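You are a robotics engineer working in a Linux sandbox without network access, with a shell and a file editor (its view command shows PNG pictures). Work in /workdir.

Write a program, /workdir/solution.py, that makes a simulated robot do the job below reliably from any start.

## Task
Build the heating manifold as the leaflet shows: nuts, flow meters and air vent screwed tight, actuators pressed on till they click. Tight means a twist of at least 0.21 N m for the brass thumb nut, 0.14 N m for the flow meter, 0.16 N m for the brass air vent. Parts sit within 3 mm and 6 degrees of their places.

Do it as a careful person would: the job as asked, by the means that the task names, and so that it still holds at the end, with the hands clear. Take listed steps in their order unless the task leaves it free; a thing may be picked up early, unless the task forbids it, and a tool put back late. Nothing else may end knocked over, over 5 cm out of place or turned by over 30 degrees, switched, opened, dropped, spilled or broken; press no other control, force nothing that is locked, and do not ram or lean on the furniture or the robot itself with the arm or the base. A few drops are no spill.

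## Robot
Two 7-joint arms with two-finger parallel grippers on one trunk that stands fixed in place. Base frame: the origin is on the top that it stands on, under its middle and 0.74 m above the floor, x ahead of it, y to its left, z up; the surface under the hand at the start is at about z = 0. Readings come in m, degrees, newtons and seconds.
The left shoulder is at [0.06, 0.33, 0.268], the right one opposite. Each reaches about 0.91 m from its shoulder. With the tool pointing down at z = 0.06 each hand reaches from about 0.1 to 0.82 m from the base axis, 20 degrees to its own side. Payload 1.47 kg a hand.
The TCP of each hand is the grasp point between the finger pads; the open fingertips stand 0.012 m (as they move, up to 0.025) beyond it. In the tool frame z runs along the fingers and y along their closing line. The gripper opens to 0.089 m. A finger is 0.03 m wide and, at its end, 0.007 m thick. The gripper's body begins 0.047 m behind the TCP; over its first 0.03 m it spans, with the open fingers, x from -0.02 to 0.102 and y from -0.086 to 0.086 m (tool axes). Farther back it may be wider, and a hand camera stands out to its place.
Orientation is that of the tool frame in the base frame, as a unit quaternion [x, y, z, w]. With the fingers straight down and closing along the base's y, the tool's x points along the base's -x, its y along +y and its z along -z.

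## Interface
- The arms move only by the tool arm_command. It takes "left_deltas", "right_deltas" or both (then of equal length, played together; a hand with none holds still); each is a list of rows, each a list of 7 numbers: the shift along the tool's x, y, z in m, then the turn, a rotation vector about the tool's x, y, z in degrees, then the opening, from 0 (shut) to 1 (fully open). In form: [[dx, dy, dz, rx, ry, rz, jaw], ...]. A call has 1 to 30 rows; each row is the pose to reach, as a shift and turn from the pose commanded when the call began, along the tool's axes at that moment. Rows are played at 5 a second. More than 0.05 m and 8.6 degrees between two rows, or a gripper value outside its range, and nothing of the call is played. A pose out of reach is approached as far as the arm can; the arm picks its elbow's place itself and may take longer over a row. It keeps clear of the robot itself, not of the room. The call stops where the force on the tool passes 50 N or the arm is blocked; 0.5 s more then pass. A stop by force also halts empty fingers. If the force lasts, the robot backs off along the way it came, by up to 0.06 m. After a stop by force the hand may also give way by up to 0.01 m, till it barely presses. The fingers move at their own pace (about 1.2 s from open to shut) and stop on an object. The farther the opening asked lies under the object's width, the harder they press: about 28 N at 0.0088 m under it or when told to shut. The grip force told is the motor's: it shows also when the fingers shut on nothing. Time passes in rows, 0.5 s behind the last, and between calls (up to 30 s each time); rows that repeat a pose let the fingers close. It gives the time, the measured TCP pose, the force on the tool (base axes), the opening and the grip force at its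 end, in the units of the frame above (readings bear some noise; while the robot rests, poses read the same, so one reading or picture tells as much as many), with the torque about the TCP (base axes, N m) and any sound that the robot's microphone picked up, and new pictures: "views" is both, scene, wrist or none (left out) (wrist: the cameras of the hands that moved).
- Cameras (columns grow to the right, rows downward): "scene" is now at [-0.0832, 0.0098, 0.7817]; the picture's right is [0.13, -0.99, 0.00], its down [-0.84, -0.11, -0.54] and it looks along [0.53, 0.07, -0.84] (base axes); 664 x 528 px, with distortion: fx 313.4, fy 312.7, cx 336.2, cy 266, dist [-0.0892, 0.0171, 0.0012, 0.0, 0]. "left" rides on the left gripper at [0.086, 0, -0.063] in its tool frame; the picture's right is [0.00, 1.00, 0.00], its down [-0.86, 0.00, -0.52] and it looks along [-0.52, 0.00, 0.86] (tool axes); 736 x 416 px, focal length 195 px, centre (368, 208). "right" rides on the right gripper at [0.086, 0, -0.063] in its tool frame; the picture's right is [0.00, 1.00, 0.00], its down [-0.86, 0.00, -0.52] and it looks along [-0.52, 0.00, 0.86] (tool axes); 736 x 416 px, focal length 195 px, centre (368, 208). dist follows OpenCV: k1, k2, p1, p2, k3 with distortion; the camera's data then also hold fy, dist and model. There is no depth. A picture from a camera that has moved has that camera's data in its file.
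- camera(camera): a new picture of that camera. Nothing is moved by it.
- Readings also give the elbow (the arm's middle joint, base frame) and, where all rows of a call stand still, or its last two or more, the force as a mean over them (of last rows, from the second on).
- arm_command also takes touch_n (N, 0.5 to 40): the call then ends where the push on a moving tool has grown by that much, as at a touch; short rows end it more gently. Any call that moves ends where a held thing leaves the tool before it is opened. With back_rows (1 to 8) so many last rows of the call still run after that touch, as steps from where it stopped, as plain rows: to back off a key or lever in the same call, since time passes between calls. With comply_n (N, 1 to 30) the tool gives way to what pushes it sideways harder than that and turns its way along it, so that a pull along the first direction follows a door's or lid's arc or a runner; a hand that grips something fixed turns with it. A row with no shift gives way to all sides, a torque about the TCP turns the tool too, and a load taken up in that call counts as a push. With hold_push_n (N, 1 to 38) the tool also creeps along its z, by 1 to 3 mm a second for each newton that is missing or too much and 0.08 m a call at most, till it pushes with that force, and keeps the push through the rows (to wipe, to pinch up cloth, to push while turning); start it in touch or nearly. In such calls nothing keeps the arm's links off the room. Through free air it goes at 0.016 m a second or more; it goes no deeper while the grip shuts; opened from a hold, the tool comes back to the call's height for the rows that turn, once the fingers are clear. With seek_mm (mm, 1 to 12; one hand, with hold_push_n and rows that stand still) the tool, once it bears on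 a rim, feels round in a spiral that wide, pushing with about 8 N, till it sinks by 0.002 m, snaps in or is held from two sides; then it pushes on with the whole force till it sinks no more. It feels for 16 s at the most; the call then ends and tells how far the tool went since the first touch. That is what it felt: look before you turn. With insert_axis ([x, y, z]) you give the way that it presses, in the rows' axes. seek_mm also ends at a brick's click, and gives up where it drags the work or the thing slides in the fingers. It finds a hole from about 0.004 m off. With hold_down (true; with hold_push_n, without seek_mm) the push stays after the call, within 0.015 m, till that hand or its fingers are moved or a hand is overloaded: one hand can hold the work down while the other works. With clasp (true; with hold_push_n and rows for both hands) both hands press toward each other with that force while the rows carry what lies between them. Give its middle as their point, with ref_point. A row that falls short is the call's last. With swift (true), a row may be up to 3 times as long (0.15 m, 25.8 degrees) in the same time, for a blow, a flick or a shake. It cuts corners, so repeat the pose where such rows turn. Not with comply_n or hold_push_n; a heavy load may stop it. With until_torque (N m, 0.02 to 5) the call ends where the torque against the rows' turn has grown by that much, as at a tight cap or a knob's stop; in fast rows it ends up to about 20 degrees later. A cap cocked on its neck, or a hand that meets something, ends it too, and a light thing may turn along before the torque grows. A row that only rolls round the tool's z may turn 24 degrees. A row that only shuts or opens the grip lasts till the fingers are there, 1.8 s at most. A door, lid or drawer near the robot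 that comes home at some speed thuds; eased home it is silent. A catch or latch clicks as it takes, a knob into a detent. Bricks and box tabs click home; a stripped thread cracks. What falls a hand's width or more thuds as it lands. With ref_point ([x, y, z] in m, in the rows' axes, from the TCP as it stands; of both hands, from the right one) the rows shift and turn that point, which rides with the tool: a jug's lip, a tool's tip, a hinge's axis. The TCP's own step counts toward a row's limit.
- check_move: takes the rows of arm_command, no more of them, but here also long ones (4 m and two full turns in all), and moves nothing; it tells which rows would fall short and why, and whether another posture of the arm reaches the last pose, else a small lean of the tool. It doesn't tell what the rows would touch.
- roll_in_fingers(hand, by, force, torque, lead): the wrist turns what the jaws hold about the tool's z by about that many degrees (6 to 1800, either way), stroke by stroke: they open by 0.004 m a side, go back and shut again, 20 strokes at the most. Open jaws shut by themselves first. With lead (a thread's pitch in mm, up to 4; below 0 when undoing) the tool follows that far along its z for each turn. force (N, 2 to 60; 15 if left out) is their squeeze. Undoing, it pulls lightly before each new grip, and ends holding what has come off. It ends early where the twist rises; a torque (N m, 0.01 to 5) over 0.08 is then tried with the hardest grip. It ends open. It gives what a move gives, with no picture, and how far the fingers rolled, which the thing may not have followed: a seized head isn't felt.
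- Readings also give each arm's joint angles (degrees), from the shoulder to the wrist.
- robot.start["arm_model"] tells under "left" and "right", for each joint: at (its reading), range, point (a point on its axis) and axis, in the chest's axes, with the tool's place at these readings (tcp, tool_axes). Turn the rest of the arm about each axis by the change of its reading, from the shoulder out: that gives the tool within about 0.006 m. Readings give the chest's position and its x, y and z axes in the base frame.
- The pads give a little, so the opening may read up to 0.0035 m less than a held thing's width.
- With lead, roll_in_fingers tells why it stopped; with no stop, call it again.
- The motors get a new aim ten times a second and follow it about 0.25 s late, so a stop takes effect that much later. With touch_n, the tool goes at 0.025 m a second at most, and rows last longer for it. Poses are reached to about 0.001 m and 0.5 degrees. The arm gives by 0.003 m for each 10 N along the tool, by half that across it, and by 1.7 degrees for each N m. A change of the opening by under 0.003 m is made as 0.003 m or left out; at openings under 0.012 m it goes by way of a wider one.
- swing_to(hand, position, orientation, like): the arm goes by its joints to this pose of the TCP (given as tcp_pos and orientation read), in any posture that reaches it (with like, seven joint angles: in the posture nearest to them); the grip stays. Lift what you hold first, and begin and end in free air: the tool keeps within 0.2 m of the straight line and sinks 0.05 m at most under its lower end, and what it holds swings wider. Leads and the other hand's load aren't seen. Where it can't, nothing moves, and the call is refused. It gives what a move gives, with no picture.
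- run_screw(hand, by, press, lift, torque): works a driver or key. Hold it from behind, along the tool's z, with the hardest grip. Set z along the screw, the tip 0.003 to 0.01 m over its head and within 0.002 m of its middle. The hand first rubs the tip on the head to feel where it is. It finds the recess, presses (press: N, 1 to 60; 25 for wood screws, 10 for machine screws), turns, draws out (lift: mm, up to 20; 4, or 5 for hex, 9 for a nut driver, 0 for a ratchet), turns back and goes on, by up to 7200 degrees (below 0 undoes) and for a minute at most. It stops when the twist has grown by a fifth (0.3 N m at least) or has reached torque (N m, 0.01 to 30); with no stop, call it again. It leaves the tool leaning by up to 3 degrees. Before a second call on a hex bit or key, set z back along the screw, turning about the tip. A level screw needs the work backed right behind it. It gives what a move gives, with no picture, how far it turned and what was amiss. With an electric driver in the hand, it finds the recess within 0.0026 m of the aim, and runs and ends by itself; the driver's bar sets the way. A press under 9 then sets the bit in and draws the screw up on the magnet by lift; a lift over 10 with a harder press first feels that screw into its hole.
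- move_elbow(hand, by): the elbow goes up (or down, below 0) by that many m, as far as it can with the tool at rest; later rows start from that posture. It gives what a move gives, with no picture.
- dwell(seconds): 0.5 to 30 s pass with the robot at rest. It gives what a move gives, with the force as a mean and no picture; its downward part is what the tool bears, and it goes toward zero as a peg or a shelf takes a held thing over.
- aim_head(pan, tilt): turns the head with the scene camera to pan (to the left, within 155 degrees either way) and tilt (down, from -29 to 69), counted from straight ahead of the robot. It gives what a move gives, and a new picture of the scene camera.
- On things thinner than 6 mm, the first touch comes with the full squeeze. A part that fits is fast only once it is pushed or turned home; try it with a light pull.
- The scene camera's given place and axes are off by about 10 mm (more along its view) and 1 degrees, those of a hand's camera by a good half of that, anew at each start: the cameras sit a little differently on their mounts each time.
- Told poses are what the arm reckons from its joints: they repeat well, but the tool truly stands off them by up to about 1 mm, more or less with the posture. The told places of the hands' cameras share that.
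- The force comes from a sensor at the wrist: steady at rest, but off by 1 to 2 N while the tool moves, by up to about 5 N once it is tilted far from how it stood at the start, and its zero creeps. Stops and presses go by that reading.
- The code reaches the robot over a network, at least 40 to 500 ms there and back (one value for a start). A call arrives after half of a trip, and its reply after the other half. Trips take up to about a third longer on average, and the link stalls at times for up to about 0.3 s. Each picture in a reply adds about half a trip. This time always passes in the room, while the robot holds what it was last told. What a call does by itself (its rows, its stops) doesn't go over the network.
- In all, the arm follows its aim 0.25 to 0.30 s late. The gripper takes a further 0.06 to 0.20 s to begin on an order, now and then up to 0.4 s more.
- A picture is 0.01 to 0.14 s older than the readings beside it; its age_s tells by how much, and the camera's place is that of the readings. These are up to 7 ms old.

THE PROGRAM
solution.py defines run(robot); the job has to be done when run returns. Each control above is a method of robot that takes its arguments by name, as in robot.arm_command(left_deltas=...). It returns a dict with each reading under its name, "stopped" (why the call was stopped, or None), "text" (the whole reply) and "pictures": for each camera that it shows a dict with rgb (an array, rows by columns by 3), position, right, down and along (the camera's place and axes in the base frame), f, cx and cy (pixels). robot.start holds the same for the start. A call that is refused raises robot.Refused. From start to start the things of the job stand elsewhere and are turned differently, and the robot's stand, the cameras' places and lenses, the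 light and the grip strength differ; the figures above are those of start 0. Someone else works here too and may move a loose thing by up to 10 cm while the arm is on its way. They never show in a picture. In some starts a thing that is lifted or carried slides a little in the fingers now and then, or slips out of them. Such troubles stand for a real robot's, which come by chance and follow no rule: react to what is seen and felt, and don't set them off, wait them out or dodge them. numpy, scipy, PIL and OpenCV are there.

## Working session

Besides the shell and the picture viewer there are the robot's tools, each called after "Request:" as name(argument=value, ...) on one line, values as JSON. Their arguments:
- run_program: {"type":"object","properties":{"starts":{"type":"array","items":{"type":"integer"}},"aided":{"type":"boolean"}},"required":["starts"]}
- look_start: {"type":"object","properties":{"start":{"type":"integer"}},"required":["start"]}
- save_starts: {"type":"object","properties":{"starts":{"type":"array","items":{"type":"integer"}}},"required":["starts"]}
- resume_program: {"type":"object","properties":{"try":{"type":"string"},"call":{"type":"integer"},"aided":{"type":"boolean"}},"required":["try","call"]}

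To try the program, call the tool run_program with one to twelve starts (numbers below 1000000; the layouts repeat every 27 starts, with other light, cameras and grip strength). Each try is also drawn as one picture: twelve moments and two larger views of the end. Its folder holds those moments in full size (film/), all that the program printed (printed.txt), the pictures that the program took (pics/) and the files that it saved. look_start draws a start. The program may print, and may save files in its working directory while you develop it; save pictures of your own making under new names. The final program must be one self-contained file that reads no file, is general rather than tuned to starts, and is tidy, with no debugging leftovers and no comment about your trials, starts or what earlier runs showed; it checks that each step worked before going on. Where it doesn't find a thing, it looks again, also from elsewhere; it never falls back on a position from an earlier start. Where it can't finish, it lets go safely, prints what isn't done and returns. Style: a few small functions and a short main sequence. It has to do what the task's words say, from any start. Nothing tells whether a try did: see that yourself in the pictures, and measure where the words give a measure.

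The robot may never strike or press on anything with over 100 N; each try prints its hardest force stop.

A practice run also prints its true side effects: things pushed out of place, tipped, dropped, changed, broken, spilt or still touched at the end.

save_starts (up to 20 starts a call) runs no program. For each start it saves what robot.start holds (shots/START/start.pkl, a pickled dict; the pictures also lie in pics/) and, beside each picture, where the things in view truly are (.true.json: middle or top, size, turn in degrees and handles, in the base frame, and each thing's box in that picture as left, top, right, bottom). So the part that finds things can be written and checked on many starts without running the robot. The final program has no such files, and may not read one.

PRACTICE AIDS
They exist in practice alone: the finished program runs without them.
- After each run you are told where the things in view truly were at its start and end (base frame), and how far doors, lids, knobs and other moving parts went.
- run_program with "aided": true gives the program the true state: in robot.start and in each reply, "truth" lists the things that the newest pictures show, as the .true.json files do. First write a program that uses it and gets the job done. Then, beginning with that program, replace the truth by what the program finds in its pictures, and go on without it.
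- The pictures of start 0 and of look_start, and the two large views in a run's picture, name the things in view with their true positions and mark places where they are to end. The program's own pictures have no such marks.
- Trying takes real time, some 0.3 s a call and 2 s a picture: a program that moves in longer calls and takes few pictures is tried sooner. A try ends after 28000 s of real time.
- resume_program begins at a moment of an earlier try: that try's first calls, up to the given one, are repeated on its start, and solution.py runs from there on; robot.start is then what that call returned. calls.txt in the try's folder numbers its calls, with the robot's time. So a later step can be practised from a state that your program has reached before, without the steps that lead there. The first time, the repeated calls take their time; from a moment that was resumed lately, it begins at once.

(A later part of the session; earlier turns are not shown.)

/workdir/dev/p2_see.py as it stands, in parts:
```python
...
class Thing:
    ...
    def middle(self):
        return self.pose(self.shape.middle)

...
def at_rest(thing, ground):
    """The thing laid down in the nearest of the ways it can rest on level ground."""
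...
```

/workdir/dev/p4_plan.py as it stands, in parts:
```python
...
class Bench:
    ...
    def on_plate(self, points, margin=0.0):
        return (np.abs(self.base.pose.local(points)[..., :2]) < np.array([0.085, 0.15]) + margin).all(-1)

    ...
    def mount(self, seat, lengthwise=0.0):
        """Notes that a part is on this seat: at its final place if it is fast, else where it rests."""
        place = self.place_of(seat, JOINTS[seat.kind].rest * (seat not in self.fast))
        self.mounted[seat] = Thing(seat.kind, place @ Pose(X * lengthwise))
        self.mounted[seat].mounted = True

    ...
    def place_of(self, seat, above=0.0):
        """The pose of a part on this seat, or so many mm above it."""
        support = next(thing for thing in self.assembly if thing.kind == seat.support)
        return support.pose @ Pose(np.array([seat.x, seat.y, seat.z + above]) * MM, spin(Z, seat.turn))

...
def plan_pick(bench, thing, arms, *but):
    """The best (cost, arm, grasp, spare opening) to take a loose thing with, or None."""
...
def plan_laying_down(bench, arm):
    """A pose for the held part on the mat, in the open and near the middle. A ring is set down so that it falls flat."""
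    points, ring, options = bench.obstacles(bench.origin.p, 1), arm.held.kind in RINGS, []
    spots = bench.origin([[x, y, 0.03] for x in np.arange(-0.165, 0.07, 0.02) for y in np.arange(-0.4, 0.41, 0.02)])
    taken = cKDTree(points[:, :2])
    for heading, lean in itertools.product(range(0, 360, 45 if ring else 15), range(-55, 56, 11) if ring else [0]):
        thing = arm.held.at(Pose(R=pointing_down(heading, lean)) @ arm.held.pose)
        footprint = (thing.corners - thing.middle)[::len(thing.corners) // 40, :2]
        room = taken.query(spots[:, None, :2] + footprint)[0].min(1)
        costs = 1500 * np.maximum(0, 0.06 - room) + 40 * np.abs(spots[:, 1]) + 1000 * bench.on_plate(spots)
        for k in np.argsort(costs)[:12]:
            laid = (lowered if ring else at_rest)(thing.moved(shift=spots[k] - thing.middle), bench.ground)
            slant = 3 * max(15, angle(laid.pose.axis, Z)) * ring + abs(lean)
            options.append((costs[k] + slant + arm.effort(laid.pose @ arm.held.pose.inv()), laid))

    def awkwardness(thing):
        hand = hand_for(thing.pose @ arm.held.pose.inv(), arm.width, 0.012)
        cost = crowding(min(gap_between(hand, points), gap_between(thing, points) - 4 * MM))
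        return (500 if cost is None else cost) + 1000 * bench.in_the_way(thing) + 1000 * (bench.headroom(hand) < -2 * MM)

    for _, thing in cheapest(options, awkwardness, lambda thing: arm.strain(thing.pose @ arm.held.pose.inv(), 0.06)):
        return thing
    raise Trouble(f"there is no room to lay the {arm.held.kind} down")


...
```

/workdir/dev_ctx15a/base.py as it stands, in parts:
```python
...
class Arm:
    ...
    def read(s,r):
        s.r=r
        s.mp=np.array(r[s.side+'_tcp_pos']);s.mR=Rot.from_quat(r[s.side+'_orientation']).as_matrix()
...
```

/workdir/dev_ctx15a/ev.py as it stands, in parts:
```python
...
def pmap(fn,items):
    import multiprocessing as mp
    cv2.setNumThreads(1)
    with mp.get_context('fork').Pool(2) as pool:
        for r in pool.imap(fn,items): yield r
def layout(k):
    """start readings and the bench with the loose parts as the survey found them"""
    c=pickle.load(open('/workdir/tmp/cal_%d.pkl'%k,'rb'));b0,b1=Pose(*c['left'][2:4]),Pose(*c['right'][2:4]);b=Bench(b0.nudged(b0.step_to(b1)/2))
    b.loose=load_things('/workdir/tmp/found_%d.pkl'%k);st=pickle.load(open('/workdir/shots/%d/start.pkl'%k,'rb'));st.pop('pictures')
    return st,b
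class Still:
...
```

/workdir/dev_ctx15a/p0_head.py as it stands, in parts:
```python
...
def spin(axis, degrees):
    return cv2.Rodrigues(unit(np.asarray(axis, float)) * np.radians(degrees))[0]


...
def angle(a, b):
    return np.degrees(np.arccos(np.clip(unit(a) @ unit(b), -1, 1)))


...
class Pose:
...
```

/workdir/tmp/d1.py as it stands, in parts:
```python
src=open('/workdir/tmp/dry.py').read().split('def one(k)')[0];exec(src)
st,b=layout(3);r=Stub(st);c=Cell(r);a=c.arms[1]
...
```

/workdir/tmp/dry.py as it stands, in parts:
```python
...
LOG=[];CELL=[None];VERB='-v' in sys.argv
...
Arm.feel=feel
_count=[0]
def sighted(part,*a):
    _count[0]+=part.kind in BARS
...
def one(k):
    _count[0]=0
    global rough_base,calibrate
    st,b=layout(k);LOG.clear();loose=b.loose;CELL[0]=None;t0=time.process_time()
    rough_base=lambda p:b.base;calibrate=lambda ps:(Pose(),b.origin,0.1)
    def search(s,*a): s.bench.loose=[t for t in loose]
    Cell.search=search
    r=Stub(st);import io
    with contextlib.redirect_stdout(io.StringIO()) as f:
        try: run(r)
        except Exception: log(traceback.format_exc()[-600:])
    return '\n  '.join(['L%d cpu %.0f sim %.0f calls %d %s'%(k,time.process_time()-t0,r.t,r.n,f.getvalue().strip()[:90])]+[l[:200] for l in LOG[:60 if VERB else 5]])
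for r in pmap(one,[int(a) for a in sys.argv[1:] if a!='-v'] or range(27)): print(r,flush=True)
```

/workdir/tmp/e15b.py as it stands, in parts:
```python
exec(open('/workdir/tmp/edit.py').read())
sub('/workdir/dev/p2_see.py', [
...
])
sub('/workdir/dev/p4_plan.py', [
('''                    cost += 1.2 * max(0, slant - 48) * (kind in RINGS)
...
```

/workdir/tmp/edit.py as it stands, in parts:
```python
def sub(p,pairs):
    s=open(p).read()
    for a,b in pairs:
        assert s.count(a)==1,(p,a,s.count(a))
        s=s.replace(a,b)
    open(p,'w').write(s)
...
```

Request:
run_program(starts=[510,511,512,513,514,515,516,517,518,519,520,521], aided=true)

```text
start 510: the program ran to its end; ended at 1178 s after 386 calls; force stops 0; side effects: none; picture: runs/036_start510/film.png
truly, at the start (base frame, m): red flow bar middle [0.405, 0.42, 0.047], turned 167.0 degrees; blue return bar middle [0.468, 0.273, 0.05], turned -5.0 degrees; clamp strap middle [0.144, 0.077, 0.012], turned 40.0 degrees; clamp strap middle [0.215, -0.19, 0.017], turned 171.0 degrees; red lock collar middle [0.159, -0.014, 0.016], turned 81.0 degrees; red lock collar middle [0.165, -0.298, 0.016], turned -158.0 degrees; red lock collar middle [0.483, -0.354, 0.016], turned 107.0 degrees; red thermometer middle [0.201, -0.395, 0.025], turned -112.0 degrees; blue thermometer middle [0.372, -0.437, 0.016], turned -141.0 degrees; brass thumb nut middle [0.177, 0.207, 0.016], turned 2.0 degrees; brass thumb nut middle [0.151, -0.148, 0.012], turned 100.0 degrees; flow meter middle [0.145, -0.089, 0.011], turned -30.0 degrees; flow meter middle [0.445, -0.21, 0.02], turned -45.0 degrees; flow meter middle [0.387, -0.306, 0.02], turned -103.0 degrees; brass air vent middle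 [0.236, -0.531, 0.016], turned 77.0 degrees; white actuator middle [0.436, -0.422, 0.03], turned 165.0 degrees
truly, at the end (base frame, m): red flow bar middle [0.404, -0.001, 0.06], turned -90.0 degrees; blue return bar middle [0.313, 0.0, 0.06], turned -90.0 degrees; clamp strap middle [0.359, -0.089, 0.079], turned 89.0 degrees; clamp strap middle [0.359, 0.088, 0.079], turned 90.0 degrees; red lock collar middle [0.159, -0.014, 0.016], turned 81.0 degrees; red lock collar middle [0.165, -0.298, 0.016], turned -158.0 degrees; red lock collar middle [0.483, -0.354, 0.016], turned 107.0 degrees; red thermometer middle [0.201, -0.395, 0.025], turned -112.0 degrees; blue thermometer middle [0.372, -0.437, 0.016], turned -141.0 degrees; brass thumb nut middle [0.358, 0.088, 0.094], turned -38.0 degrees; brass thumb nut middle [0.358, -0.088, 0.094], turned -172.0 degrees; flow meter middle [0.146, -0.09, 0.011], turned -30.0 degrees; flow meter middle [0.445, -0.21, 0.02], turned -45.0 degrees; flow meter middle [0.387, -0.306, 0.02], turned -103.0 degrees; brass air vent middle [0.236, -0.531, 0.016], turned 77.0 degrees; white actuator middle [0.436, -0.422, 0.03], turned 166.0 degrees
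Trying again, as the fingers did not close on the strap.
Trying again, as the nut slipped.
Trying again, as the nut slipped.
The manifold is built.

start 511: the program ran to its end; ended at 1346 s after 440 calls; force stops 0; side effects: none; picture: runs/036_start511/film.png
truly, at the start (base frame, m): red flow bar middle [0.38, 0.423, 0.047], turned -142.0 degrees; blue return bar middle [0.358, 0.245, 0.051], turned 0.0 degrees; clamp strap middle [0.154, 0.015, 0.012], turned 27.0 degrees; clamp strap middle [0.218, -0.085, 0.017], turned 0.0 degrees; red lock collar middle [0.345, -0.22, 0.016], turned 179.0 degrees; red lock collar middle [0.363, -0.345, 0.016], turned -165.0 degrees; red lock collar middle [0.193, -0.259, 0.016], turned 17.0 degrees; red thermometer middle [0.258, -0.252, 0.025], turned 54.0 degrees; blue thermometer middle [0.486, -0.253, 0.025], turned -60.0 degrees; brass thumb nut middle [0.187, 0.294, 0.016], turned -25.0 degrees; brass thumb nut middle [0.368, -0.428, 0.016], turned 132.0 degrees; flow meter middle [0.164, -0.177, 0.018], turned -175.0 degrees; flow meter middle [0.288, -0.19, 0.02], turned -73.0 degrees; flow meter middle [0.19, -0.414, 0.02], turned -48.0 degrees; brass air vent middle [0.48, -0.337, 0.024], turned 90.0 degrees; white actuator middle [0.19, -0.322, 0.03], turned -129.0 degrees
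truly, at the end (base frame, m): red flow bar middle [0.404, 0.001, 0.06], turned -90.0 degrees; blue return bar middle [0.314, -0.001, 0.06], turned -90.0 degrees; clamp strap middle [0.359, -0.088, 0.079], turned 90.0 degrees; clamp strap middle [0.359, 0.089, 0.079], turned 90.0 degrees; red lock collar middle [0.345, -0.22, 0.016], turned 179.0 degrees; red lock collar middle [0.363, -0.345, 0.016], turned -165.0 degrees; red lock collar middle [0.193, -0.259, 0.016], turned 17.0 degrees; red thermometer middle [0.258, -0.252, 0.025], turned 54.0 degrees; blue thermometer middle [0.486, -0.253, 0.025], turned -60.0 degrees; brass thumb nut middle [0.358, -0.088, 0.094], turned -53.0 degrees; brass thumb nut middle [0.358, 0.088, 0.094], turned 143.0 degrees; flow meter middle [0.164, -0.178, 0.018], turned -137.0 degrees; flow meter middle [0.195, 0.12, 0.02], turned -58.0 degrees; flow meter middle [0.19, -0.414, 0.02], turned -48.0 degrees; brass air vent middle [0.48, -0.337, 0.024], turned 90.0 degrees; white actuator middle [0.19, -0.322, 0.03], turned -129.0 degrees
Trying again, as the nut slipped.
Trying again, as the nut is upside down.
The manifold is built.

start 512: the program ran to its end; ended at 1775 s after 585 calls; force stops 0; side effects: none; picture: runs/036_start512/film.png
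truly, at the start (base frame, m): red flow bar middle [0.387, 0.398, 0.048], turned 11.0 degrees; blue return bar middle [0.358, 0.245, 0.051], turned 0.0 degrees; clamp strap middle [0.143, 0.031, 0.012], turned 92.0 degrees; clamp strap middle [0.166, -0.146, 0.013], turned -141.0 degrees; red lock collar middle [0.201, -0.24, 0.016], turned -101.0 degrees; red lock collar middle [0.149, -0.245, 0.012], turned -25.0 degrees; red thermometer middle [0.163, -0.36, 0.025], turned 1.0 degrees; blue thermometer middle [0.432, -0.418, 0.025], turned 133.0 degrees; brass thumb nut middle [0.151, 0.144, 0.012], turned 30.0 degrees; brass thumb nut middle [0.398, -0.282, 0.016], turned -6.0 degrees; flow meter middle [0.338, -0.279, 0.02], turned -142.0 degrees; flow meter middle [0.254, -0.302, 0.02], turned -56.0 degrees; flow meter middle [0.264, -0.407, 0.02], turned -77.0 degrees; brass air vent middle [0.369, -0.566, 0.016], turned -89.0 degrees; white actuator middle [0.353, -0.215, 0.035], turned -90.0 degrees; white actuator middle [0.38, -0.396, 0.03], turned -30.0 degrees
truly, at the end (base frame, m): red flow bar middle [0.404, 0.0, 0.06], turned -90.0 degrees; blue return bar middle [0.313, 0.0, 0.06], turned -90.0 degrees; clamp strap middle [0.359, -0.088, 0.079], turned 90.0 degrees; clamp strap middle [0.358, 0.089, 0.079], turned 90.0 degrees; red lock collar middle [0.201, -0.24, 0.016], turned -101.0 degrees; red lock collar middle [0.148, -0.245, 0.012], turned -24.0 degrees; red lock collar middle [0.165, -0.44, 0.012], turned -175.0 degrees; red thermometer middle [0.163, -0.36, 0.025], turned 1.0 degrees; blue thermometer middle [0.432, -0.418, 0.025], turned 133.0 degrees; brass thumb nut middle [0.358, -0.088, 0.094], turned -1.0 degrees; brass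 thumb nut middle [0.358, 0.088, 0.094], turned -47.0 degrees; flow meter middle [0.338, -0.279, 0.02], turned -142.0 degrees; flow meter middle [0.254, -0.302, 0.02], turned -56.0 degrees; flow meter middle [0.264, -0.407, 0.02], turned -77.0 degrees; brass air vent middle [0.369, -0.566, 0.016], turned -89.0 degrees; white actuator middle [0.353, -0.215, 0.035], turned -90.0 degrees
Trying again, as the nut slipped.
Trying again, as the blue bar has to come off to get at the nut.
Trying again, as the nut slipped.
The manifold is built.

start 513: the program ran to its end; ended at 1770 s after 589 calls; force stops 0; side effects: none; picture: runs/036_start513/film.png
truly, at the start (base frame, m): red flow bar middle [0.485, 0.441, 0.047], turned 11.0 degrees; blue return bar middle [0.286, 0.373, 0.047], turned 90.0 degrees; clamp strap middle [0.199, 0.256, 0.012], turned -159.0 degrees; clamp strap middle [0.245, -0.055, 0.014], turned 65.0 degrees; red lock collar middle [0.194, -0.279, 0.011], turned -122.0 degrees; red lock collar middle [0.417, -0.375, 0.016], turned 8.0 degrees; red lock collar middle [0.534, -0.372, 0.016], turned -156.0 degrees; red thermometer middle [0.358, -0.29, 0.025], turned -60.0 degrees; blue thermometer middle [0.313, -0.394, 0.012], turned 174.0 degrees; brass thumb nut middle [0.195, 0.089, 0.009], turned -163.0 degrees; brass thumb nut middle [0.209, -0.198, 0.016], turned -128.0 degrees; flow meter middle [0.531, -0.31, 0.02], turned -157.0 degrees; flow meter middle [0.365, -0.143, 0.02], turned -143.0 degrees; flow meter middle [0.464, -0.362, 0.02], turned 99.0 degrees; brass air vent middle [0.248, -0.394, 0.02], turned -60.0 degrees; white actuator middle [0.334, -0.208, 0.03], turned 87.0 degrees
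truly, at the end (base frame, m): red flow bar middle [0.454, 0.049, 0.06], turned -90.0 degrees; blue return bar middle [0.362, 0.05, 0.06], turned -90.0 degrees; clamp strap middle [0.408, -0.039, 0.079], turned -90.0 degrees; clamp strap middle [0.409, 0.138, 0.079], turned 90.0 degrees; red lock collar middle [0.194, -0.279, 0.011], turned -122.0 degrees; red lock collar middle [0.417, -0.375, 0.016], turned 8.0 degrees; red lock collar middle [0.534, -0.372, 0.016], turned -156.0 degrees; red thermometer middle [0.358, -0.29, 0.025], turned -60.0 degrees; blue thermometer middle [0.313, -0.394, 0.012], turned 174.0 degrees; brass thumb nut middle [0.408, -0.038, 0.094], turned 160.0 degrees; brass thumb nut middle [0.408, 0.138, 0.094], turned -175.0 degrees; flow meter middle [0.531, -0.31, 0.02], turned -157.0 degrees; flow meter middle [0.365, -0.143, 0.02], turned -143.0 degrees; flow meter middle [0.464, -0.362, 0.02], turned 99.0 degrees; brass air vent middle [0.249, -0.396, 0.02], turned -59.0 degrees; white actuator middle [0.334, -0.208, 0.03], turned 87.0 degrees
Trying again, as there is no room for the left hand.
Trying again, as the nut slipped.
Trying again, as the red bar has to come off to get at the nut.
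Trying again, as the nut is upside down.
The manifold is built.

start 514: the program ran to its end; ended at 1068 s after 338 calls; force stops 0; side effects: none; picture: runs/036_start514/film.png
truly, at the start (base frame, m): red flow bar middle [0.374, 0.365, 0.048], turned 155.0 degrees; blue return bar middle [0.408, 0.245, 0.051], turned 0.0 degrees; clamp strap middle [0.195, 0.103, 0.012], turned -170.0 degrees; clamp strap middle [0.265, -0.184, 0.014], turned -90.0 degrees; red lock collar middle [0.313, -0.443, 0.011], turned 134.0 degrees; red lock collar middle [0.379, -0.376, 0.016], turned 160.0 degrees; red lock collar middle [0.534, -0.424, 0.016], turned 122.0 degrees; red thermometer middle [0.535, -0.296, 0.025], turned 135.0 degrees; blue thermometer middle [0.303, -0.239, 0.025], turned 89.0 degrees; brass thumb nut middle [0.285, 0.095, 0.016], turned -160.0 degrees; brass thumb nut middle [0.389, -0.215, 0.016], turned 57.0 degrees; flow meter middle [0.52, -0.358, 0.02], turned 4.0 degrees; flow meter middle [0.217, -0.084, 0.018], turned -139.0 degrees; flow meter middle [0.244, -0.5, 0.011], turned 95.0 degrees; brass air vent middle [0.556, -0.366, 0.024], turned -142.0 degrees; white actuator middle [0.19, -0.248, 0.025], turned -153.0 degrees
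truly, at the end (base frame, m): red flow bar middle [0.454, 0.0, 0.06], turned -90.0 degrees; blue return bar middle [0.364, 0.0, 0.06], turned -90.0 degrees; clamp strap middle [0.409, -0.089, 0.079], turned -90.0 degrees; clamp strap middle [0.409, 0.088, 0.079], turned -90.0 degrees; red lock collar middle [0.313, -0.444, 0.011], turned 135.0 degrees; red lock collar middle [0.379, -0.376, 0.016], turned 160.0 degrees; red lock collar middle [0.534, -0.424, 0.016], turned 122.0 degrees; red thermometer middle [0.535, -0.296, 0.025], turned 135.0 degrees; blue thermometer middle [0.303, -0.239, 0.025], turned 89.0 degrees; brass thumb nut middle [0.408, -0.088, 0.094], turned 160.0 degrees; brass thumb nut middle [0.408, 0.088, 0.094], turned 27.0 degrees; flow meter middle [0.52, -0.358, 0.02], turned 4.0 degrees; flow meter middle [0.216, -0.083, 0.018], turned -143.0 degrees; flow meter middle [0.244, -0.5, 0.011], turned 95.0 degrees; brass air vent middle [0.556, -0.366, 0.024], turned -142.0 degrees; white actuator middle [0.189, -0.248, 0.025], turned -152.0 degrees
Trying again, as the nut slipped.
The manifold is built.

start 515: the program ran to its end; ended at 1017 s after 329 calls; force stops 0; side effects: none; picture: runs/036_start515/film.png
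truly, at the start (base frame, m): red flow bar middle [0.426, 0.287, 0.051], turned -177.0 degrees; blue return bar middle [0.232, 0.181, 0.047], turned -160.0 degrees; clamp strap middle [0.219, 0.046, 0.013], turned 128.0 degrees; clamp strap middle [0.196, -0.147, 0.012], turned 93.0 degrees; red lock collar middle [0.391, -0.409, 0.016], turned 98.0 degrees; red lock collar middle [0.192, -0.309, 0.007], turned 33.0 degrees; red lock collar middle [0.23, -0.478, 0.016], turned 104.0 degrees; red thermometer middle [0.511, -0.474, 0.025], turned 20.0 degrees; blue thermometer middle [0.282, -0.392, 0.025], turned 159.0 degrees; brass thumb nut middle [0.238, -0.064, 0.016], turned -30.0 degrees; brass thumb nut middle [0.271, -0.292, 0.016], turned 83.0 degrees; flow meter middle [0.223, -0.206, 0.02], turned -164.0 degrees; flow meter middle [0.414, -0.513, 0.011], turned 139.0 degrees; flow meter middle [0.447, -0.486, 0.016], turned 4.0 degrees; brass air vent middle [0.536, -0.335, 0.024], turned -131.0 degrees; white actuator middle [0.446, -0.279, 0.03], turned 15.0 degrees
truly, at the end (base frame, m): red flow bar middle [0.453, -0.05, 0.06], turned -90.0 degrees; blue return bar middle [0.363, -0.05, 0.06], turned -90.0 degrees; clamp strap middle [0.408, -0.139, 0.079], turned 90.0 degrees; clamp strap middle [0.409, 0.037, 0.079], turned 90.0 degrees; red lock collar middle [0.391, -0.409, 0.016], turned 98.0 degrees; red lock collar middle [0.192, -0.309, 0.007], turned 33.0 degrees; red lock collar middle [0.23, -0.478, 0.016], turned 104.0 degrees; red thermometer middle [0.511, -0.474, 0.025], turned 20.0 degrees; blue thermometer middle [0.282, -0.392, 0.025], turned 159.0 degrees; brass thumb nut middle [0.408, -0.138, 0.094], turned -97.0 degrees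; brass thumb nut middle [0.408, 0.038, 0.094], turned 43.0 degrees; flow meter middle [0.223, -0.206, 0.02], turned -164.0 degrees; flow meter middle [0.414, -0.513, 0.011], turned 139.0 degrees; flow meter middle [0.447, -0.486, 0.016], turned 5.0 degrees; brass air vent middle [0.536, -0.335, 0.024], turned -131.0 degrees; white actuator middle [0.445, -0.279, 0.03], turned 15.0 degrees
Trying again, as the nut slipped.
The manifold is built.

start 516: the program ran to its end; ended at 1912 s after 745 calls; force stops 0; side effects: none; picture: runs/036_start516/film.png
truly, at the start (base frame, m): red flow bar middle [0.421, 0.463, 0.047], turned -40.0 degrees; blue return bar middle [0.259, 0.222, 0.03], turned 167.0 degrees; clamp strap middle [0.218, 0.133, 0.017], turned 0.0 degrees; clamp strap middle [0.159, 0.089, 0.014], turned 168.0 degrees; red lock collar middle [0.169, -0.339, 0.016], turned 171.0 degrees; red lock collar middle [0.481, -0.264, 0.016], turned 36.0 degrees; red lock collar middle [0.528, -0.206, 0.016], turned 38.0 degrees; red thermometer middle [0.346, -0.176, 0.025], turned -86.0 degrees; blue thermometer middle [0.502, -0.334, 0.025], turned -39.0 degrees; brass thumb nut middle [0.231, 0.351, 0.016], turned 91.0 degrees; brass thumb nut middle [0.227, -0.302, 0.016], turned 98.0 degrees; flow meter middle [0.226, -0.012, 0.02], turned -140.0 degrees; flow meter middle [0.29, -0.187, 0.02], turned 115.0 degrees; flow meter middle [0.341, -0.296, 0.02], turned 128.0 degrees; brass air vent middle [0.035, -0.094, 0.016], turned 173.0 degrees; white actuator middle [0.413, -0.138, 0.03], turned 123.0 degrees
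truly, at the end (base frame, m): red flow bar middle [0.403, 0.048, 0.06], turned -90.0 degrees; blue return bar middle [0.313, 0.047, 0.06], turned -90.0 degrees; clamp strap middle [0.358, -0.039, 0.079], turned 89.0 degrees; clamp strap middle [0.357, 0.137, 0.079], turned -90.0 degrees; red lock collar middle [0.169, -0.339, 0.016], turned 171.0 degrees; red lock collar middle [0.481, -0.264, 0.016], turned 36.0 degrees; red lock collar middle [0.528, -0.206, 0.016], turned 38.0 degrees; red thermometer middle [0.346, -0.176, 0.025], turned -86.0 degrees; blue thermometer middle [0.502, -0.334, 0.025], turned -39.0 degrees; brass thumb nut middle [0.358, -0.038, 0.094], turned 16.0 degrees; brass thumb nut middle [0.358, 0.138, 0.094], turned 58.0 degrees; flow meter middle [0.226, -0.012, 0.02], turned -140.0 degrees; flow meter middle [0.29, -0.187, 0.02], turned 115.0 degrees; flow meter middle [0.341, -0.296, 0.02], turned 128.0 degrees; brass air vent middle [0.035, -0.094, 0.016], turned 173.0 degrees; white actuator middle [0.193, -0.131, 0.03], turned 105.0 degrees
Trying again, as the nut slipped.
Trying again, as the red bar has to come off to get at the nut.
Trying again, as the nut is upside down.
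Trying again, as the right arm is stuck.
The manifold is built.

start 517: the program ran to its end; ended at 2046 s after 716 calls; force stops 0; side effects: none; picture: runs/036_start517/film.png
truly, at the start (base frame, m): red flow bar middle [0.358, 0.335, 0.051], turned 0.0 degrees; blue return bar middle [0.358, 0.245, 0.051], turned 0.0 degrees; clamp strap middle [0.147, -0.021, 0.012], turned 150.0 degrees; clamp strap middle [0.169, 0.118, 0.012], turned 87.0 degrees; red lock collar middle [0.429, -0.193, 0.016], turned 116.0 degrees; red lock collar middle [0.235, -0.081, 0.016], turned -62.0 degrees; red lock collar middle [0.16, -0.285, 0.016], turned -57.0 degrees; red thermometer middle [0.491, -0.424, 0.025], turned 60.0 degrees; blue thermometer middle [0.151, -0.221, 0.016], turned 77.0 degrees; brass thumb nut middle [0.215, 0.158, 0.016], turned 81.0 degrees; brass thumb nut middle [0.228, -0.135, 0.016], turned 96.0 degrees; flow meter middle [0.356, -0.218, 0.02], turned -24.0 degrees; flow meter middle [0.499, -0.27, 0.02], turned -29.0 degrees; flow meter middle [0.456, -0.308, 0.02], turned -13.0 degrees; brass air vent middle [0.311, -0.289, 0.024], turned -78.0 degrees; white actuator middle [0.527, -0.336, 0.03], turned 83.0 degrees
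truly, at the end (base frame, m): red flow bar middle [0.402, -0.003, 0.06], turned -90.0 degrees; blue return bar middle [0.312, -0.002, 0.06], turned -90.0 degrees; clamp strap middle [0.357, -0.089, 0.079], turned 89.0 degrees; clamp strap middle [0.358, 0.087, 0.079], turned 90.0 degrees; red lock collar middle [0.429, -0.193, 0.016], turned 116.0 degrees; red lock collar middle [0.235, -0.081, 0.016], turned -62.0 degrees; red lock collar middle [0.16, -0.285, 0.016], turned -57.0 degrees; red thermometer middle [0.491, -0.424, 0.025], turned 60.0 degrees; blue thermometer middle [0.151, -0.221, 0.016], turned 77.0 degrees; brass thumb nut middle [0.358, 0.088, 0.094], turned 46.0 degrees; brass thumb nut middle [0.358, -0.088, 0.094], turned -75.0 degrees; flow meter middle [0.356, -0.218, 0.02], turned -24.0 degrees; flow meter middle [0.499, -0.27, 0.02], turned -29.0 degrees; flow meter middle [0.456, -0.308, 0.02], turned -13.0 degrees; brass air vent middle [0.311, -0.289, 0.024], turned -78.0 degrees; white actuator middle [0.527, -0.336, 0.03], turned 83.0 degrees
Trying again, as the nut slipped.
Trying again, as the red bar has to come off to get at the nut.
Trying again, as the nut does not sit on its seat.
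Trying again, as the right arm is stuck.
Trying again, as the fingers did not close on the nut.
Trying again, as the fingers did not close on the nut.
The manifold is built.

start 518: the program ran to its end; ended at 2045 s after 790 calls; force stops 0; side effects: mf nut0 on the floor; picture: runs/036_start518/film.png
truly, at the start (base frame, m): red flow bar middle [0.385, 0.506, 0.022], turned -162.0 degrees; blue return bar middle [0.408, 0.295, 0.051], turned 0.0 degrees; clamp strap middle [0.247, 0.194, 0.014], turned -54.0 degrees; clamp strap middle [0.273, -0.096, 0.017], turned 169.0 degrees; red lock collar middle [0.42, -0.377, 0.016], turned 92.0 degrees; red lock collar middle [0.2, -0.287, 0.013], turned -157.0 degrees; red lock collar middle [0.398, -0.298, 0.016], turned 151.0 degrees; red thermometer middle [0.503, -0.268, 0.025], turned 163.0 degrees; blue thermometer middle [0.351, -0.394, 0.012], turned 42.0 degrees; brass thumb nut middle [0.201, 0.101, 0.012], turned -100.0 degrees; brass thumb nut middle [0.211, -0.105, 0.016], turned 111.0 degrees; flow meter middle [0.348, -0.282, 0.02], turned -118.0 degrees; flow meter middle [0.217, -0.364, 0.019], turned -94.0 degrees; flow meter middle [0.283, -0.389, 0.016], turned -104.0 degrees; brass air vent middle [0.48, -0.199, 0.025], turned -59.0 degrees; white actuator middle [0.368, -0.169, 0.03], turned 40.0 degrees
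truly, at the end (base frame, m): red flow bar middle [0.453, 0.05, 0.061], turned -90.0 degrees; blue return bar middle [0.363, 0.049, 0.061], turned -90.0 degrees; clamp strap middle [0.409, -0.038, 0.08], turned -90.0 degrees; clamp strap middle [0.409, 0.138, 0.08], turned 91.0 degrees; red lock collar middle [0.42, -0.377, 0.016], turned 92.0 degrees; red lock collar middle [0.2, -0.287, 0.013], turned -157.0 degrees; red lock collar middle [0.398, -0.298, 0.016], turned 151.0 degrees; red thermometer middle [0.503, -0.268, 0.025], turned 163.0 degrees; blue thermometer middle [0.351, -0.394, 0.012], turned 42.0 degrees; brass thumb nut middle [0.408, 0.138, 0.1], turned 109.0 degrees; flow meter middle [0.348, -0.282, 0.02], turned -118.0 degrees; flow meter middle [0.216, -0.364, 0.019], turned -134.0 degrees; flow meter middle [0.283, -0.389, 0.016], turned -103.0 degrees; brass air vent middle [0.48, -0.199, 0.025], turned -59.0 degrees; white actuator middle [0.368, -0.169, 0.03], turned 40.0 degrees; white actuator middle [0.569, -0.343, 0.03], turned -146.0 degrees
Trying again, as the blue bar slipped.
Trying again, as the nut slipped.
Trying again, as a part is lost.
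Trying again, as no nut was found that can be taken.
Trying again, as no nut was found that can be taken.
Trying again, as a part is lost.
Trying again, as no nut was found that can be taken.
Trying again, as no nut was found that can be taken.
Trying again, as a part is lost.
Trying again, as a part is lost.
Trying again, as no nut was found that can be taken.
Trying again, as no nut was found that can be taken.
Stopped: a part is lost.
Not done: nut, nut

start 519: the program ran to its end; ended at 2293 s after 861 calls; force stops 0; side effects: none; picture: runs/036_start519/film.png
truly, at the start (base frame, m): red flow bar middle [0.408, 0.285, 0.051], turned 0.0 degrees; blue return bar middle [0.24, 0.221, 0.047], turned -175.0 degrees; clamp strap middle [0.221, -0.04, 0.012], turned 91.0 degrees; clamp strap middle [0.268, -0.135, 0.017], turned 0.0 degrees; red lock collar middle [0.3, -0.263, 0.016], turned 104.0 degrees; red lock collar middle [0.444, -0.241, 0.016], turned -63.0 degrees; red lock collar middle [0.22, -0.479, 0.016], turned -150.0 degrees; red thermometer middle [0.453, -0.375, 0.027], turned -24.0 degrees; blue thermometer middle [0.336, -0.457, 0.025], turned -177.0 degrees; brass thumb nut middle [0.427, 0.149, 0.016], turned 172.0 degrees; brass thumb nut middle [0.252, -0.285, 0.016], turned 77.0 degrees; flow meter middle [0.245, -0.379, 0.02], turned 96.0 degrees; flow meter middle [0.128, -0.122, 0.011], turned 147.0 degrees; flow meter middle [0.308, -0.35, 0.02], turned -98.0 degrees; brass air vent middle [0.407, -0.309, 0.025], turned -173.0 degrees; white actuator middle [0.55, -0.425, 0.03], turned 138.0 degrees
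truly, at the end (base frame, m): red flow bar middle [0.453, -0.051, 0.06], turned -90.0 degrees; blue return bar middle [0.363, -0.05, 0.06], turned -90.0 degrees; clamp strap middle [0.409, -0.139, 0.079], turned 89.0 degrees; clamp strap middle [0.408, 0.038, 0.079], turned 89.0 degrees; red lock collar middle [0.3, -0.263, 0.016], turned 104.0 degrees; red lock collar middle [0.444, -0.241, 0.016], turned -63.0 degrees; red lock collar middle [0.22, -0.479, 0.016], turned -150.0 degrees; red thermometer middle [0.453, -0.376, 0.027], turned -24.0 degrees; blue thermometer middle [0.336, -0.457, 0.025], turned -177.0 degrees; brass thumb nut middle [0.408, -0.138, 0.094], turned -93.0 degrees; brass thumb nut middle [0.408, 0.038, 0.094], turned 42.0 degrees; flow meter middle [0.245, -0.379, 0.02], turned 96.0 degrees; flow meter middle [0.128, -0.122, 0.011], turned 147.0 degrees; flow meter middle [0.308, -0.35, 0.02], turned -98.0 degrees; brass air vent middle [0.407, -0.309, 0.025], turned -173.0 degrees; white actuator middle [0.55, -0.425, 0.03], turned 138.0 degrees
Trying again, as the nut slipped.
Trying again, as the blue bar has to come off to get at the nut.
Trying again, as the left arm is stuck.
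Trying again, as the nut slipped.
Trying again, as the fingers did not close on the nut.
Trying again, as the nut is upside down.
Trying again, as the nut is upside down.
The manifold is built.

start 520: the program ran to its end; ended at 1039 s after 320 calls; force stops 0; side effects: none; picture: runs/036_start520/film.png
truly, at the start (base frame, m): red flow bar middle [0.433, 0.456, 0.047], turned -14.0 degrees; blue return bar middle [0.408, 0.295, 0.051], turned 0.0 degrees; clamp strap middle [0.245, 0.163, 0.017], turned 25.0 degrees; clamp strap middle [0.268, -0.035, 0.017], turned 0.0 degrees; red lock collar middle [0.462, -0.393, 0.011], turned -73.0 degrees; red lock collar middle [0.379, -0.228, 0.016], turned -40.0 degrees; red lock collar middle [0.208, -0.396, 0.007], turned -155.0 degrees; red thermometer middle [0.571, -0.231, 0.025], turned 139.0 degrees; blue thermometer middle [0.217, -0.088, 0.025], turned -110.0 degrees; brass thumb nut middle [0.221, 0.331, 0.016], turned 143.0 degrees; brass thumb nut middle [0.313, -0.371, 0.016], turned 80.0 degrees; flow meter middle [0.157, -0.064, 0.011], turned -27.0 degrees; flow meter middle [0.217, -0.299, 0.018], turned 113.0 degrees; flow meter middle [0.494, -0.165, 0.02], turned -109.0 degrees; brass air vent middle [0.544, -0.362, 0.025], turned -40.0 degrees; white actuator middle [0.4, -0.142, 0.03], turned 179.0 degrees
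truly, at the end (base frame, m): red flow bar middle [0.453, 0.051, 0.06], turned -90.0 degrees; blue return bar middle [0.363, 0.049, 0.06], turned -90.0 degrees; clamp strap middle [0.408, 0.139, 0.079], turned 91.0 degrees; clamp strap middle [0.409, -0.037, 0.079], turned -90.0 degrees; red lock collar middle [0.462, -0.393, 0.011], turned -74.0 degrees; red lock collar middle [0.379, -0.228, 0.016], turned -40.0 degrees; red lock collar middle [0.208, -0.396, 0.007], turned -155.0 degrees; red thermometer middle [0.571, -0.231, 0.025], turned 139.0 degrees; blue thermometer middle [0.217, -0.088, 0.025], turned -110.0 degrees; brass thumb nut middle [0.408, -0.038, 0.094], turned 110.0 degrees; brass thumb nut middle [0.408, 0.138, 0.094], turned 8.0 degrees; flow meter middle [0.157, -0.064, 0.011], turned -27.0 degrees; flow meter middle [0.216, -0.299, 0.018], turned 115.0 degrees; flow meter middle [0.494, -0.165, 0.02], turned -109.0 degrees; brass air vent middle [0.544, -0.362, 0.025], turned -40.0 degrees; white actuator middle [0.4, -0.142, 0.03], turned 179.0 degrees
Trying again, as the nut slipped.
The manifold is built.

start 521: the program ran to its end; ended at 1459 s after 551 calls; force stops 0; side effects: none; picture: runs/036_start521/film.png
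truly, at the start (base frame, m): red flow bar middle [0.363, 0.425, 0.048], turned -32.0 degrees; blue return bar middle [0.408, 0.295, 0.051], turned 0.0 degrees; clamp strap middle [0.4, 0.248, 0.017], turned -85.0 degrees; clamp strap middle [0.218, 0.076, 0.012], turned -57.0 degrees; red lock collar middle [0.215, -0.261, 0.016], turned -139.0 degrees; red lock collar middle [0.212, -0.199, 0.016], turned 90.0 degrees; red lock collar middle [0.508, -0.37, 0.016], turned 169.0 degrees; red thermometer middle [0.267, -0.173, 0.025], turned -13.0 degrees; blue thermometer middle [0.531, -0.313, 0.025], turned -108.0 degrees; brass thumb nut middle [0.195, 0.268, 0.009], turned 10.0 degrees; brass thumb nut middle [0.436, -0.15, 0.016], turned 108.0 degrees; flow meter middle [0.233, -0.1, 0.02], turned -65.0 degrees; flow meter middle [0.198, -0.38, 0.016], turned -154.0 degrees; flow meter middle [0.396, -0.335, 0.02], turned -29.0 degrees; brass air vent middle [0.321, -0.143, 0.024], turned -73.0 degrees; white actuator middle [0.304, -0.33, 0.03], turned -150.0 degrees
truly, at the end (base frame, m): red flow bar middle [0.453, 0.049, 0.06], turned -90.0 degrees; blue return bar middle [0.362, 0.049, 0.06], turned -90.0 degrees; clamp strap middle [0.408, 0.138, 0.079], turned 90.0 degrees; clamp strap middle [0.409, -0.039, 0.079], turned 90.0 degrees; red lock collar middle [0.215, -0.261, 0.016], turned -139.0 degrees; red lock collar middle [0.212, -0.199, 0.016], turned 90.0 degrees; red lock collar middle [0.508, -0.37, 0.016], turned 169.0 degrees; red thermometer middle [0.267, -0.173, 0.025], turned -13.0 degrees; blue thermometer middle [0.531, -0.313, 0.025], turned -108.0 degrees; brass thumb nut middle [0.408, -0.038, 0.094], turned 67.0 degrees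; brass thumb nut middle [0.408, 0.138, 0.094], turned 77.0 degrees; flow meter middle [0.233, -0.1, 0.02], turned -65.0 degrees; flow meter middle [0.198, -0.379, 0.016], turned -175.0 degrees; flow meter middle [0.396, -0.335, 0.02], turned -29.0 degrees; brass air vent middle [0.321, -0.143, 0.024], turned -73.0 degrees; white actuator middle [0.304, -0.33, 0.03], turned -150.0 degrees
Trying again, as the nut slipped.
Trying again, as the blue bar has to come off to get at the nut.
Trying again, as the fingers did not close on the strap.
The manifold is built.
```

```bash
cd /workdir; for s in 516 517 519; do echo "== $s"; grep -B5 -A3 "is stuck" runs/036_start$s/notes.txt | cut -c1-210; done; echo == 513; grep -B5 -A6 "no room" runs/036_start513/notes.txt | cut -c1-200; echo == 518; grep -B2 -A4 "INJECT" runs/036_start518/notes.txt | cut -c1-200; echo == 511; grep  "meter" runs/036_start511/notes.txt | grep -v found | cut -c1-200; grep -h disc runs/036_*/notes.txt | awk '{print $4}' | sort -n | tr '\n' ' '
```

```text
== 516
[614 1443s] TROUBLE the nut is upside down
[618 1448s] === step 5
[625 1470s] take nut(358,-38,94|180){0.3,-0.2,-0.4|0} right tilt 42 cost 380 fits 0 spare 16
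[631 1486s] hold nut(385,-41,152|180){-0.8,0.1,-0.3|0} [1.55,0.18] 27.8
[632 1494s] STUCK right [263.3,150.0,181.3] [58.4,35.9,34.1,86.4,-50.6,99.9,110.6] for [180.7,151.0,59.1] it fell short
[635 1504s] TROUBLE the right arm is stuck
[639 1513s] STUCK right [333.2,131.6,163.3] [50.7,24.9,32.1,109.6,-67.7,78.8,120.9] for [180.7,131.0,59.1] it fell short
[647 1530s] laid down nut(194,131,23|83)
[648 1531s] STUCK right [132.3,131.1,166.2] [95.5,15.5,7.9,117.8,-53.0,77.3,122.8] for [241.0,-90.0,190.5] it fell short
== 517
[550 1453s] around nut(357,-89,95|180){0.6,0.2,-0.9|0} {}
[550 1453s] === step 5
[556 1481s] take nut(358,-89,94|180){0.4,0.1,-0.3|0} right tilt 42 cost 361 fits 0 spare 16
[562 1498s] hold nut(384,-93,151|180){-0.7,-0.7,-0.4|0} [1.44,0.16] 27.1
[563 1506s] STUCK right [238.0,155.8,190.3] [121.0,46.5,-52.6,82.4,-5.1,89.9,83.3] for [178.6,160.3,59.7] it fell short
[566 1517s] TROUBLE the right arm is stuck
[575 1538s] laid down nut(193,140,23|83){22.3,17.7,-7.1|-83}
[612 1625s] found actuator(527,-337,30|90){0.3,1.3,0.1|0} actuator(331,-397,30|90) red thermometer(490,-424,24|0){0.7,0.3,0.6|0} vent(311,-289,24|90){0.4,0.2,0.1|0} actuator(260,-426,30|90) blue thermometer(150
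[612 1625s] === step 5
== 519
[302 717s] hold blue bar(361,-51,128|0){0.2,1.7,0.0|0} [1.85,0.25] 32
[308 734s] laid down blue bar(404,289,47|0)
[315 755s] take nut(405,-7,21|0){-0.3,2.4,3.0|180} left tilt 12 cost 128 fits 1 spare 9
[322 773s] hold nut(399,-14,87|0){0.1,1.7,3.4|180} [1.41,0.27] 28.1
[323 778s] STUCK left [256.1,-182.1,162.0] [96.1,21.1,-29.6,103.8,9.4,58.3,-73.0] for [242.5,-189.8,67.0] it fell short
[326 786s] TROUBLE the left arm is stuck
[334 807s] laid down nut(244,349,16|1)
[334 807s] === step 1
[338 814s] take blue bar(404,286,47|0){-1.3,1.9,0.3|0} left tilt 0 cost 0 fits 1 spare 16
== 513
[159 412s] inspect strap(407,138,81|0){-0.4,0.6,-0.8|0} [0.13,0.52,0.76] [-0.09,-0.14,-0.07] [1.99,0.57]
[161 421s] lips 63 -0.764
[162 422s] === step 3
[169 439s] take strap(198,256,12|4){0.8,-0.3,-0.0|0} left tilt 11 cost 64 fits 1 spare 16
[175 453s] hold strap(201,249,79|4){0.7,0.9,0.5|0} [1.76,0.54] 20
[175 453s] TROUBLE there is no room for the left hand
[182 469s] laid down strap(243,230,17|0)
[182 469s] === step 3
[186 475s] take strap(244,229,17|0){0.4,-0.1,0.4|0} left tilt 15 cost 35 fits 1 spare 16
[192 488s] hold strap(244,218,82|0){0.4,1.1,0.5|0} [1.88,0.47] 20
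[196 496s] hold strap(407,-39,123|0){0.8,0.7,0.4|0} [1.88,0.31] 20
[196 496s] track [-0.53,-1.37] -0.243 base [407.3,48.5] [1.48,0.35] [1.25,0.44] [1.48,0.44]
== 518
[281 654s] take nut(246,51,16|0){-1.5,0.0,0.0|0} left tilt 0 cost 0 fits 1 spare 16
[287 666s] hold nut(245,50,84|0){-1.1,0.5,0.7|1} [1.45,0.21] 27.3
[288 668s] INJECT [358.7,69.8,215.2]
[290 671s] TROUBLE the nut slipped
[308 702s] track [1.08,-0.65] -0.114 base [408.7,49.3] [0.68,0.59] [1.13,0.46] [1.17,0.42]
[308 702s] around {'nut': 1}
[342 782s] found actuator(502,-426,26|180) actuator(367,-169,30|90){1.2,-0.3,0.1|0} actuator(567,-343,30|90) red thermometer(502,-269,24|0){1.5,0.7,0.6|0} vent(480,-199,24|90){0.2,0.4,1.0|0} collar(19
== 511
[66 199s] take meter(289,-189,20|97){-0.8,-1.1,0.5|0} right tilt 15 cost 127 fits 0 spare 16
[72 211s] hold meter(296,-196,87|97){-0.9,-0.9,-0.5|0} [0.65,0.23] 25.9
[77 225s] laid down meter(193,121,20|97)
17.7 17.9 18.1 18.4 18.5 26.9 27.1 27.2 27.2 27.2 27.4 27.4 27.6 27.6 27.6 27.8 27.9 27.9 27.9 28 28 28.1 28.1 28.1 28.1 28.1 28.1 
```

```bash
cd /workdir; for r in 028 029 031 032 034 036; do echo "$r: $(grep -h STUCK runs/${r}_*/notes.txt | wc -l) held up, $(grep -h 'is stuck' runs/${r}_*/notes.txt | wc -l) stuck"; done; grep -h STUCK runs/03[1246]_*/notes.txt runs/028_*/notes.txt | sed -E 's/\[[0-9]+ [0-9]+s\] //' | awk '{print $2,$3,$6}' | head -40; grep -h "laid down" runs/031_*/notes.txt runs/028_*/notes.txt | sed -E 's/.*\((-?[0-9]+),(-?[0-9]+),.*/\2/' | sort -n | tr '\n' ' '; echo; grep -A40 "nut is upside" runs/036_start519/notes.txt | grep -E "take|laid|TROUBLE|disc" | cut -c1-150
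```

```text
028: 0 held up, 0 stuck
029: 0 held up, 0 stuck
031: 1 held up, 0 stuck
032: 4 held up, 0 stuck
034: 0 held up, 0 stuck
036: 7 held up, 3 stuck
left [174.5,-151.7,141.8] [270.0,23.7,136.7]
right [232.9,192.5,144.8] [196.7,199.6,113.8]
right [211.8,203.1,120.6] [361.2,86.0,150.2]
left [36.5,-130.4,142.7] [-3.4,-130.2,107.4]
left [356.4,510.4,299.4] [270.0,68.0,189.6]
left [148.6,-23.2,96.9] [170.0,-23.7,70.2]
left [169.1,-23.8,79.8] [160.0,550.0,300.0]
right [263.3,150.0,181.3] [180.7,151.0,59.1]
right [333.2,131.6,163.3] [180.7,131.0,59.1]
right [132.3,131.1,166.2] [241.0,-90.0,190.5]
right [238.0,155.8,190.3] [178.6,160.3,59.7]
left [256.1,-182.1,162.0] [242.5,-189.8,67.0]
-250 -241 -240 -225 -225 -220 -200 -189 -123 -120 -101 -101 -100 -100 -100 -100 -99 -79 -76 -76 -60 -60 -59 -59 -59 -51 -51 -51 -51 -51 -51 -50 -50 -50 -50 -50 -49 -49 -49 -41 -40 -29 -20 0 20 41 50 50 76 80 109 140 381 
[729 1860s] TROUBLE the nut is upside down
[739 1886s] take nut(407,-141,94|180){1.0,1.6,-0.4|0} right tilt 42 cost 347 fits 0 spare 16
[750 1918s] laid down nut(242,-51,25|116)
[754 1926s] take nut(255,-52,16|0){-0.3,1.9,0.1|180} right tilt 0 cost 3 fits 1 spare 16
[779 1973s] disc 17.9
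[781 1976s] TROUBLE the nut is upside down
[789 1992s] take nut(407,-141,95|180){0.7,1.5,-1.0|0} right tilt 42 cost 341 fits 0 spare 16
[800 2023s] laid down nut(243,-31,23|83){12.5,-19.4,-7.1|97}
[806 2036s] take nut(244,-33,23|90){-0.5,0.8,0.1|0} right tilt 42 cost 166 fits 0 spare 16
[817 2064s] laid down nut(242,-71,18|26)
[825 2075s] take nut(231,-58,16|0){-0.8,0.4,0.1|0} right tilt 0 cost 0 fits 1 spare 16
[850 2118s] disc 26.9
```

```bash
cd /workdir; cat > tmp/e15c.py <<'EOF'
exec(open('/workdir/tmp/edit.py').read())
sub('/workdir/dev/p4_plan.py', [
('''    """A pose for the held part on the mat, in the open and near the middle. A ring is set down so that it falls flat."""''',
 '''    """A pose for the held part on the mat, in the open and near the middle. A ring is set down as upright as may be."""'''),
('''    taken = cKDTree(points[:, :2])
''','''    taken = cKDTree(points[:, :2])
    remote = 40 * np.abs(spots[:, 1]) + 300 * np.maximum(0, -arm.sign * spots[:, 1] - 0.06) + 1000 * bench.on_plate(spots)
'''),
('''        costs = 1500 * np.maximum(0, 0.06 - room) + 40 * np.abs(spots[:, 1]) + 1000 * bench.on_plate(spots)
''','''        costs = 1500 * np.maximum(0, 0.06 - room) + remote
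'''),
('''            slant = 3 * max(15, angle(laid.pose.axis, Z)) * ring + abs(lean)
''','''            tilt = angle(laid.pose.axis, Z) * ring
            slant = 3 * max(15, tilt) + 200 * (tilt > 105) + abs(lean)
'''),
])
sub('/workdir/tmp/dry.py', [
('''_count=[0]
''','''_count=[0];_disc=feel_disc;_flips=[0]
def feel_disc(cell,arm,seat):
    _flips[0]+=1;arm.robot.block[arm.side]=.014 if _flips[0]==1 and '-f' in sys.argv else .028;_disc(cell,arm,seat)
'''),
('''    _count[0]=0
    global''','''    _count[0]=_flips[0]=0
    global'''),
("if a!='-v']","if a[0]!='-']"),
("for l in LOG[:60 if VERB else 5]]","for l in [l for l in LOG if 'slide_along' not in l][:60 if VERB else 7]]"),
])
EOF
python3 tmp/e15c.py; export OMP_NUM_THREADS=1 OPENBLAS_NUM_THREADS=1; timeout 570 python3 tmp/dry.py -f 0 2 4 6 8 12 21 26 2>&1 | cut -c1-170
```

```text
L0 cpu 55 sim 2026 calls 659 Trying again, as the nut is upside down.
The manifold is built.
  laid down nut(243,51,17|14)
  TROUBLE the nut is upside down secure tighten feel_disc feel_disc
  laid down nut(243,51,25|116)
  laid down nut(243,51,18|15)
  laid down collar(242,-69,19|14)
  laid down collar(242,-49,18|9)
L2 cpu 224 sim 2531 calls 931 Trying again, as the nut is upside down.
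Trying again, as no good hold was had on a nut.
T
  TROUBLE the nut is upside down secure tighten feel_disc feel_disc
  laid down nut(243,50,25|116)
  laid down nut(243,50,23|68)
  TROUBLE no good hold was had on a nut place fetch
  laid down nut(243,50,23|68)
  TROUBLE no good hold was had on a nut place fetch
  laid down nut(243,50,23|68)
L4 cpu 227 sim 2576 calls 938 Trying again, as the nut is upside down.
Trying again, as no good hold was had on a nut.
T
  TROUBLE the nut is upside down secure tighten feel_disc feel_disc
  laid down nut(194,60,25|116)
  laid down nut(194,60,23|68)
  TROUBLE no good hold was had on a nut place fetch
  laid down nut(194,60,23|68)
  TROUBLE no good hold was had on a nut place fetch
  laid down nut(194,60,23|68)
L6 cpu 229 sim 2579 calls 945 Trying again, as the nut is upside down.
Trying again, as no good hold was had on a nut.
T
  TROUBLE the nut is upside down secure tighten feel_disc feel_disc
  laid down nut(243,50,25|116)
  laid down nut(243,50,23|68)
  TROUBLE no good hold was had on a nut place fetch
  laid down nut(243,50,23|68)
  TROUBLE no good hold was had on a nut place fetch
  laid down nut(243,50,23|68)
L8 cpu 57 sim 2022 calls 643 Trying again, as the nut is upside down.
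The manifold is built.
  laid down nut(243,50,18|17)
  TROUBLE the nut is upside down secure tighten feel_disc feel_disc
  laid down nut(243,30,23|83)
  laid down nut(243,70,19|37)
```

```bash
cd /workdir; cat > tmp/flip1.py <<'EOF'
exec(open('/workdir/dev/ev.py').read())
def one(k):
    st,b=layout(k);b.loose=[t for t in b.loose if t.kind not in(*BARS,'strap','nut')];arms=[Arm(Still(st),s,[]) for s in('left','right')];out=[]
    for s in LEAFLET[0]+LEAFLET[1]: b.mount(s)
    for seat in LEAFLET[2]:
        t=Thing('nut',b.place_of(seat,14)@Pose(R=spin(X,180)));line='L%d'%k
        for stage in range(4):
            b.loose.append(t);p=plan_pick(b,t,arms);b.loose.remove(t)
            if not p: line+=' no plan';break
            c,arm,g,_=p;tool=t.pose@g.pose
            if g.fits: line+=' fits';break
            arm.held,arm.width=t.at(g.pose.inv()),g.width;l=plan_laying_down(b,arm);arm.held=None
            line+=' | %s cost %.0f tilt %.0f cam-to-top %+.1f -> %.0f'%(arm.side[0],c,angle(tool.axis,-Z),g.pose.R[2,0],angle(l.pose.axis,Z));t=at_rest(l,b.ground)
        out.append(line)
    return '\n'.join(out)
for r in pmap(one,[int(a) for a in sys.argv[1:]]): print(r,flush=True)
EOF
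export OMP_NUM_THREADS=1 OPENBLAS_NUM_THREADS=1; timeout 500 python3 tmp/flip1.py 0 2 4 8
```

```text
L0 | l cost 346 tilt 42 cam-to-top +0.7 -> 116 | l cost 140 tilt 42 cam-to-top +0.7 -> 15 fits
L0 | r cost 347 tilt 42 cam-to-top +0.7 -> 116 | r cost 141 tilt 42 cam-to-top +0.7 -> 15 fits
L2 | l cost 347 tilt 42 cam-to-top +0.7 -> 116 | l cost 141 tilt 42 cam-to-top +0.7 -> 15 fits
L2 | r cost 346 tilt 42 cam-to-top +0.7 -> 116 | r cost 141 tilt 42 cam-to-top +0.7 -> 15 fits
L4 | l cost 348 tilt 42 cam-to-top +0.7 -> 116 | l cost 142 tilt 42 cam-to-top +0.7 -> 15 fits
L4 | r cost 348 tilt 42 cam-to-top +0.7 -> 116 | l cost 207 tilt 12 cam-to-top +1.0 -> 45 fits
L8 | l cost 340 tilt 42 cam-to-top +0.7 -> 83 | l cost 171 tilt 42 cam-to-top -0.7 -> 37 fits
L8 | r cost 341 tilt 42 cam-to-top +0.7 -> 83 | r cost 176 tilt 42 cam-to-top -0.7 -> 37 fits
```

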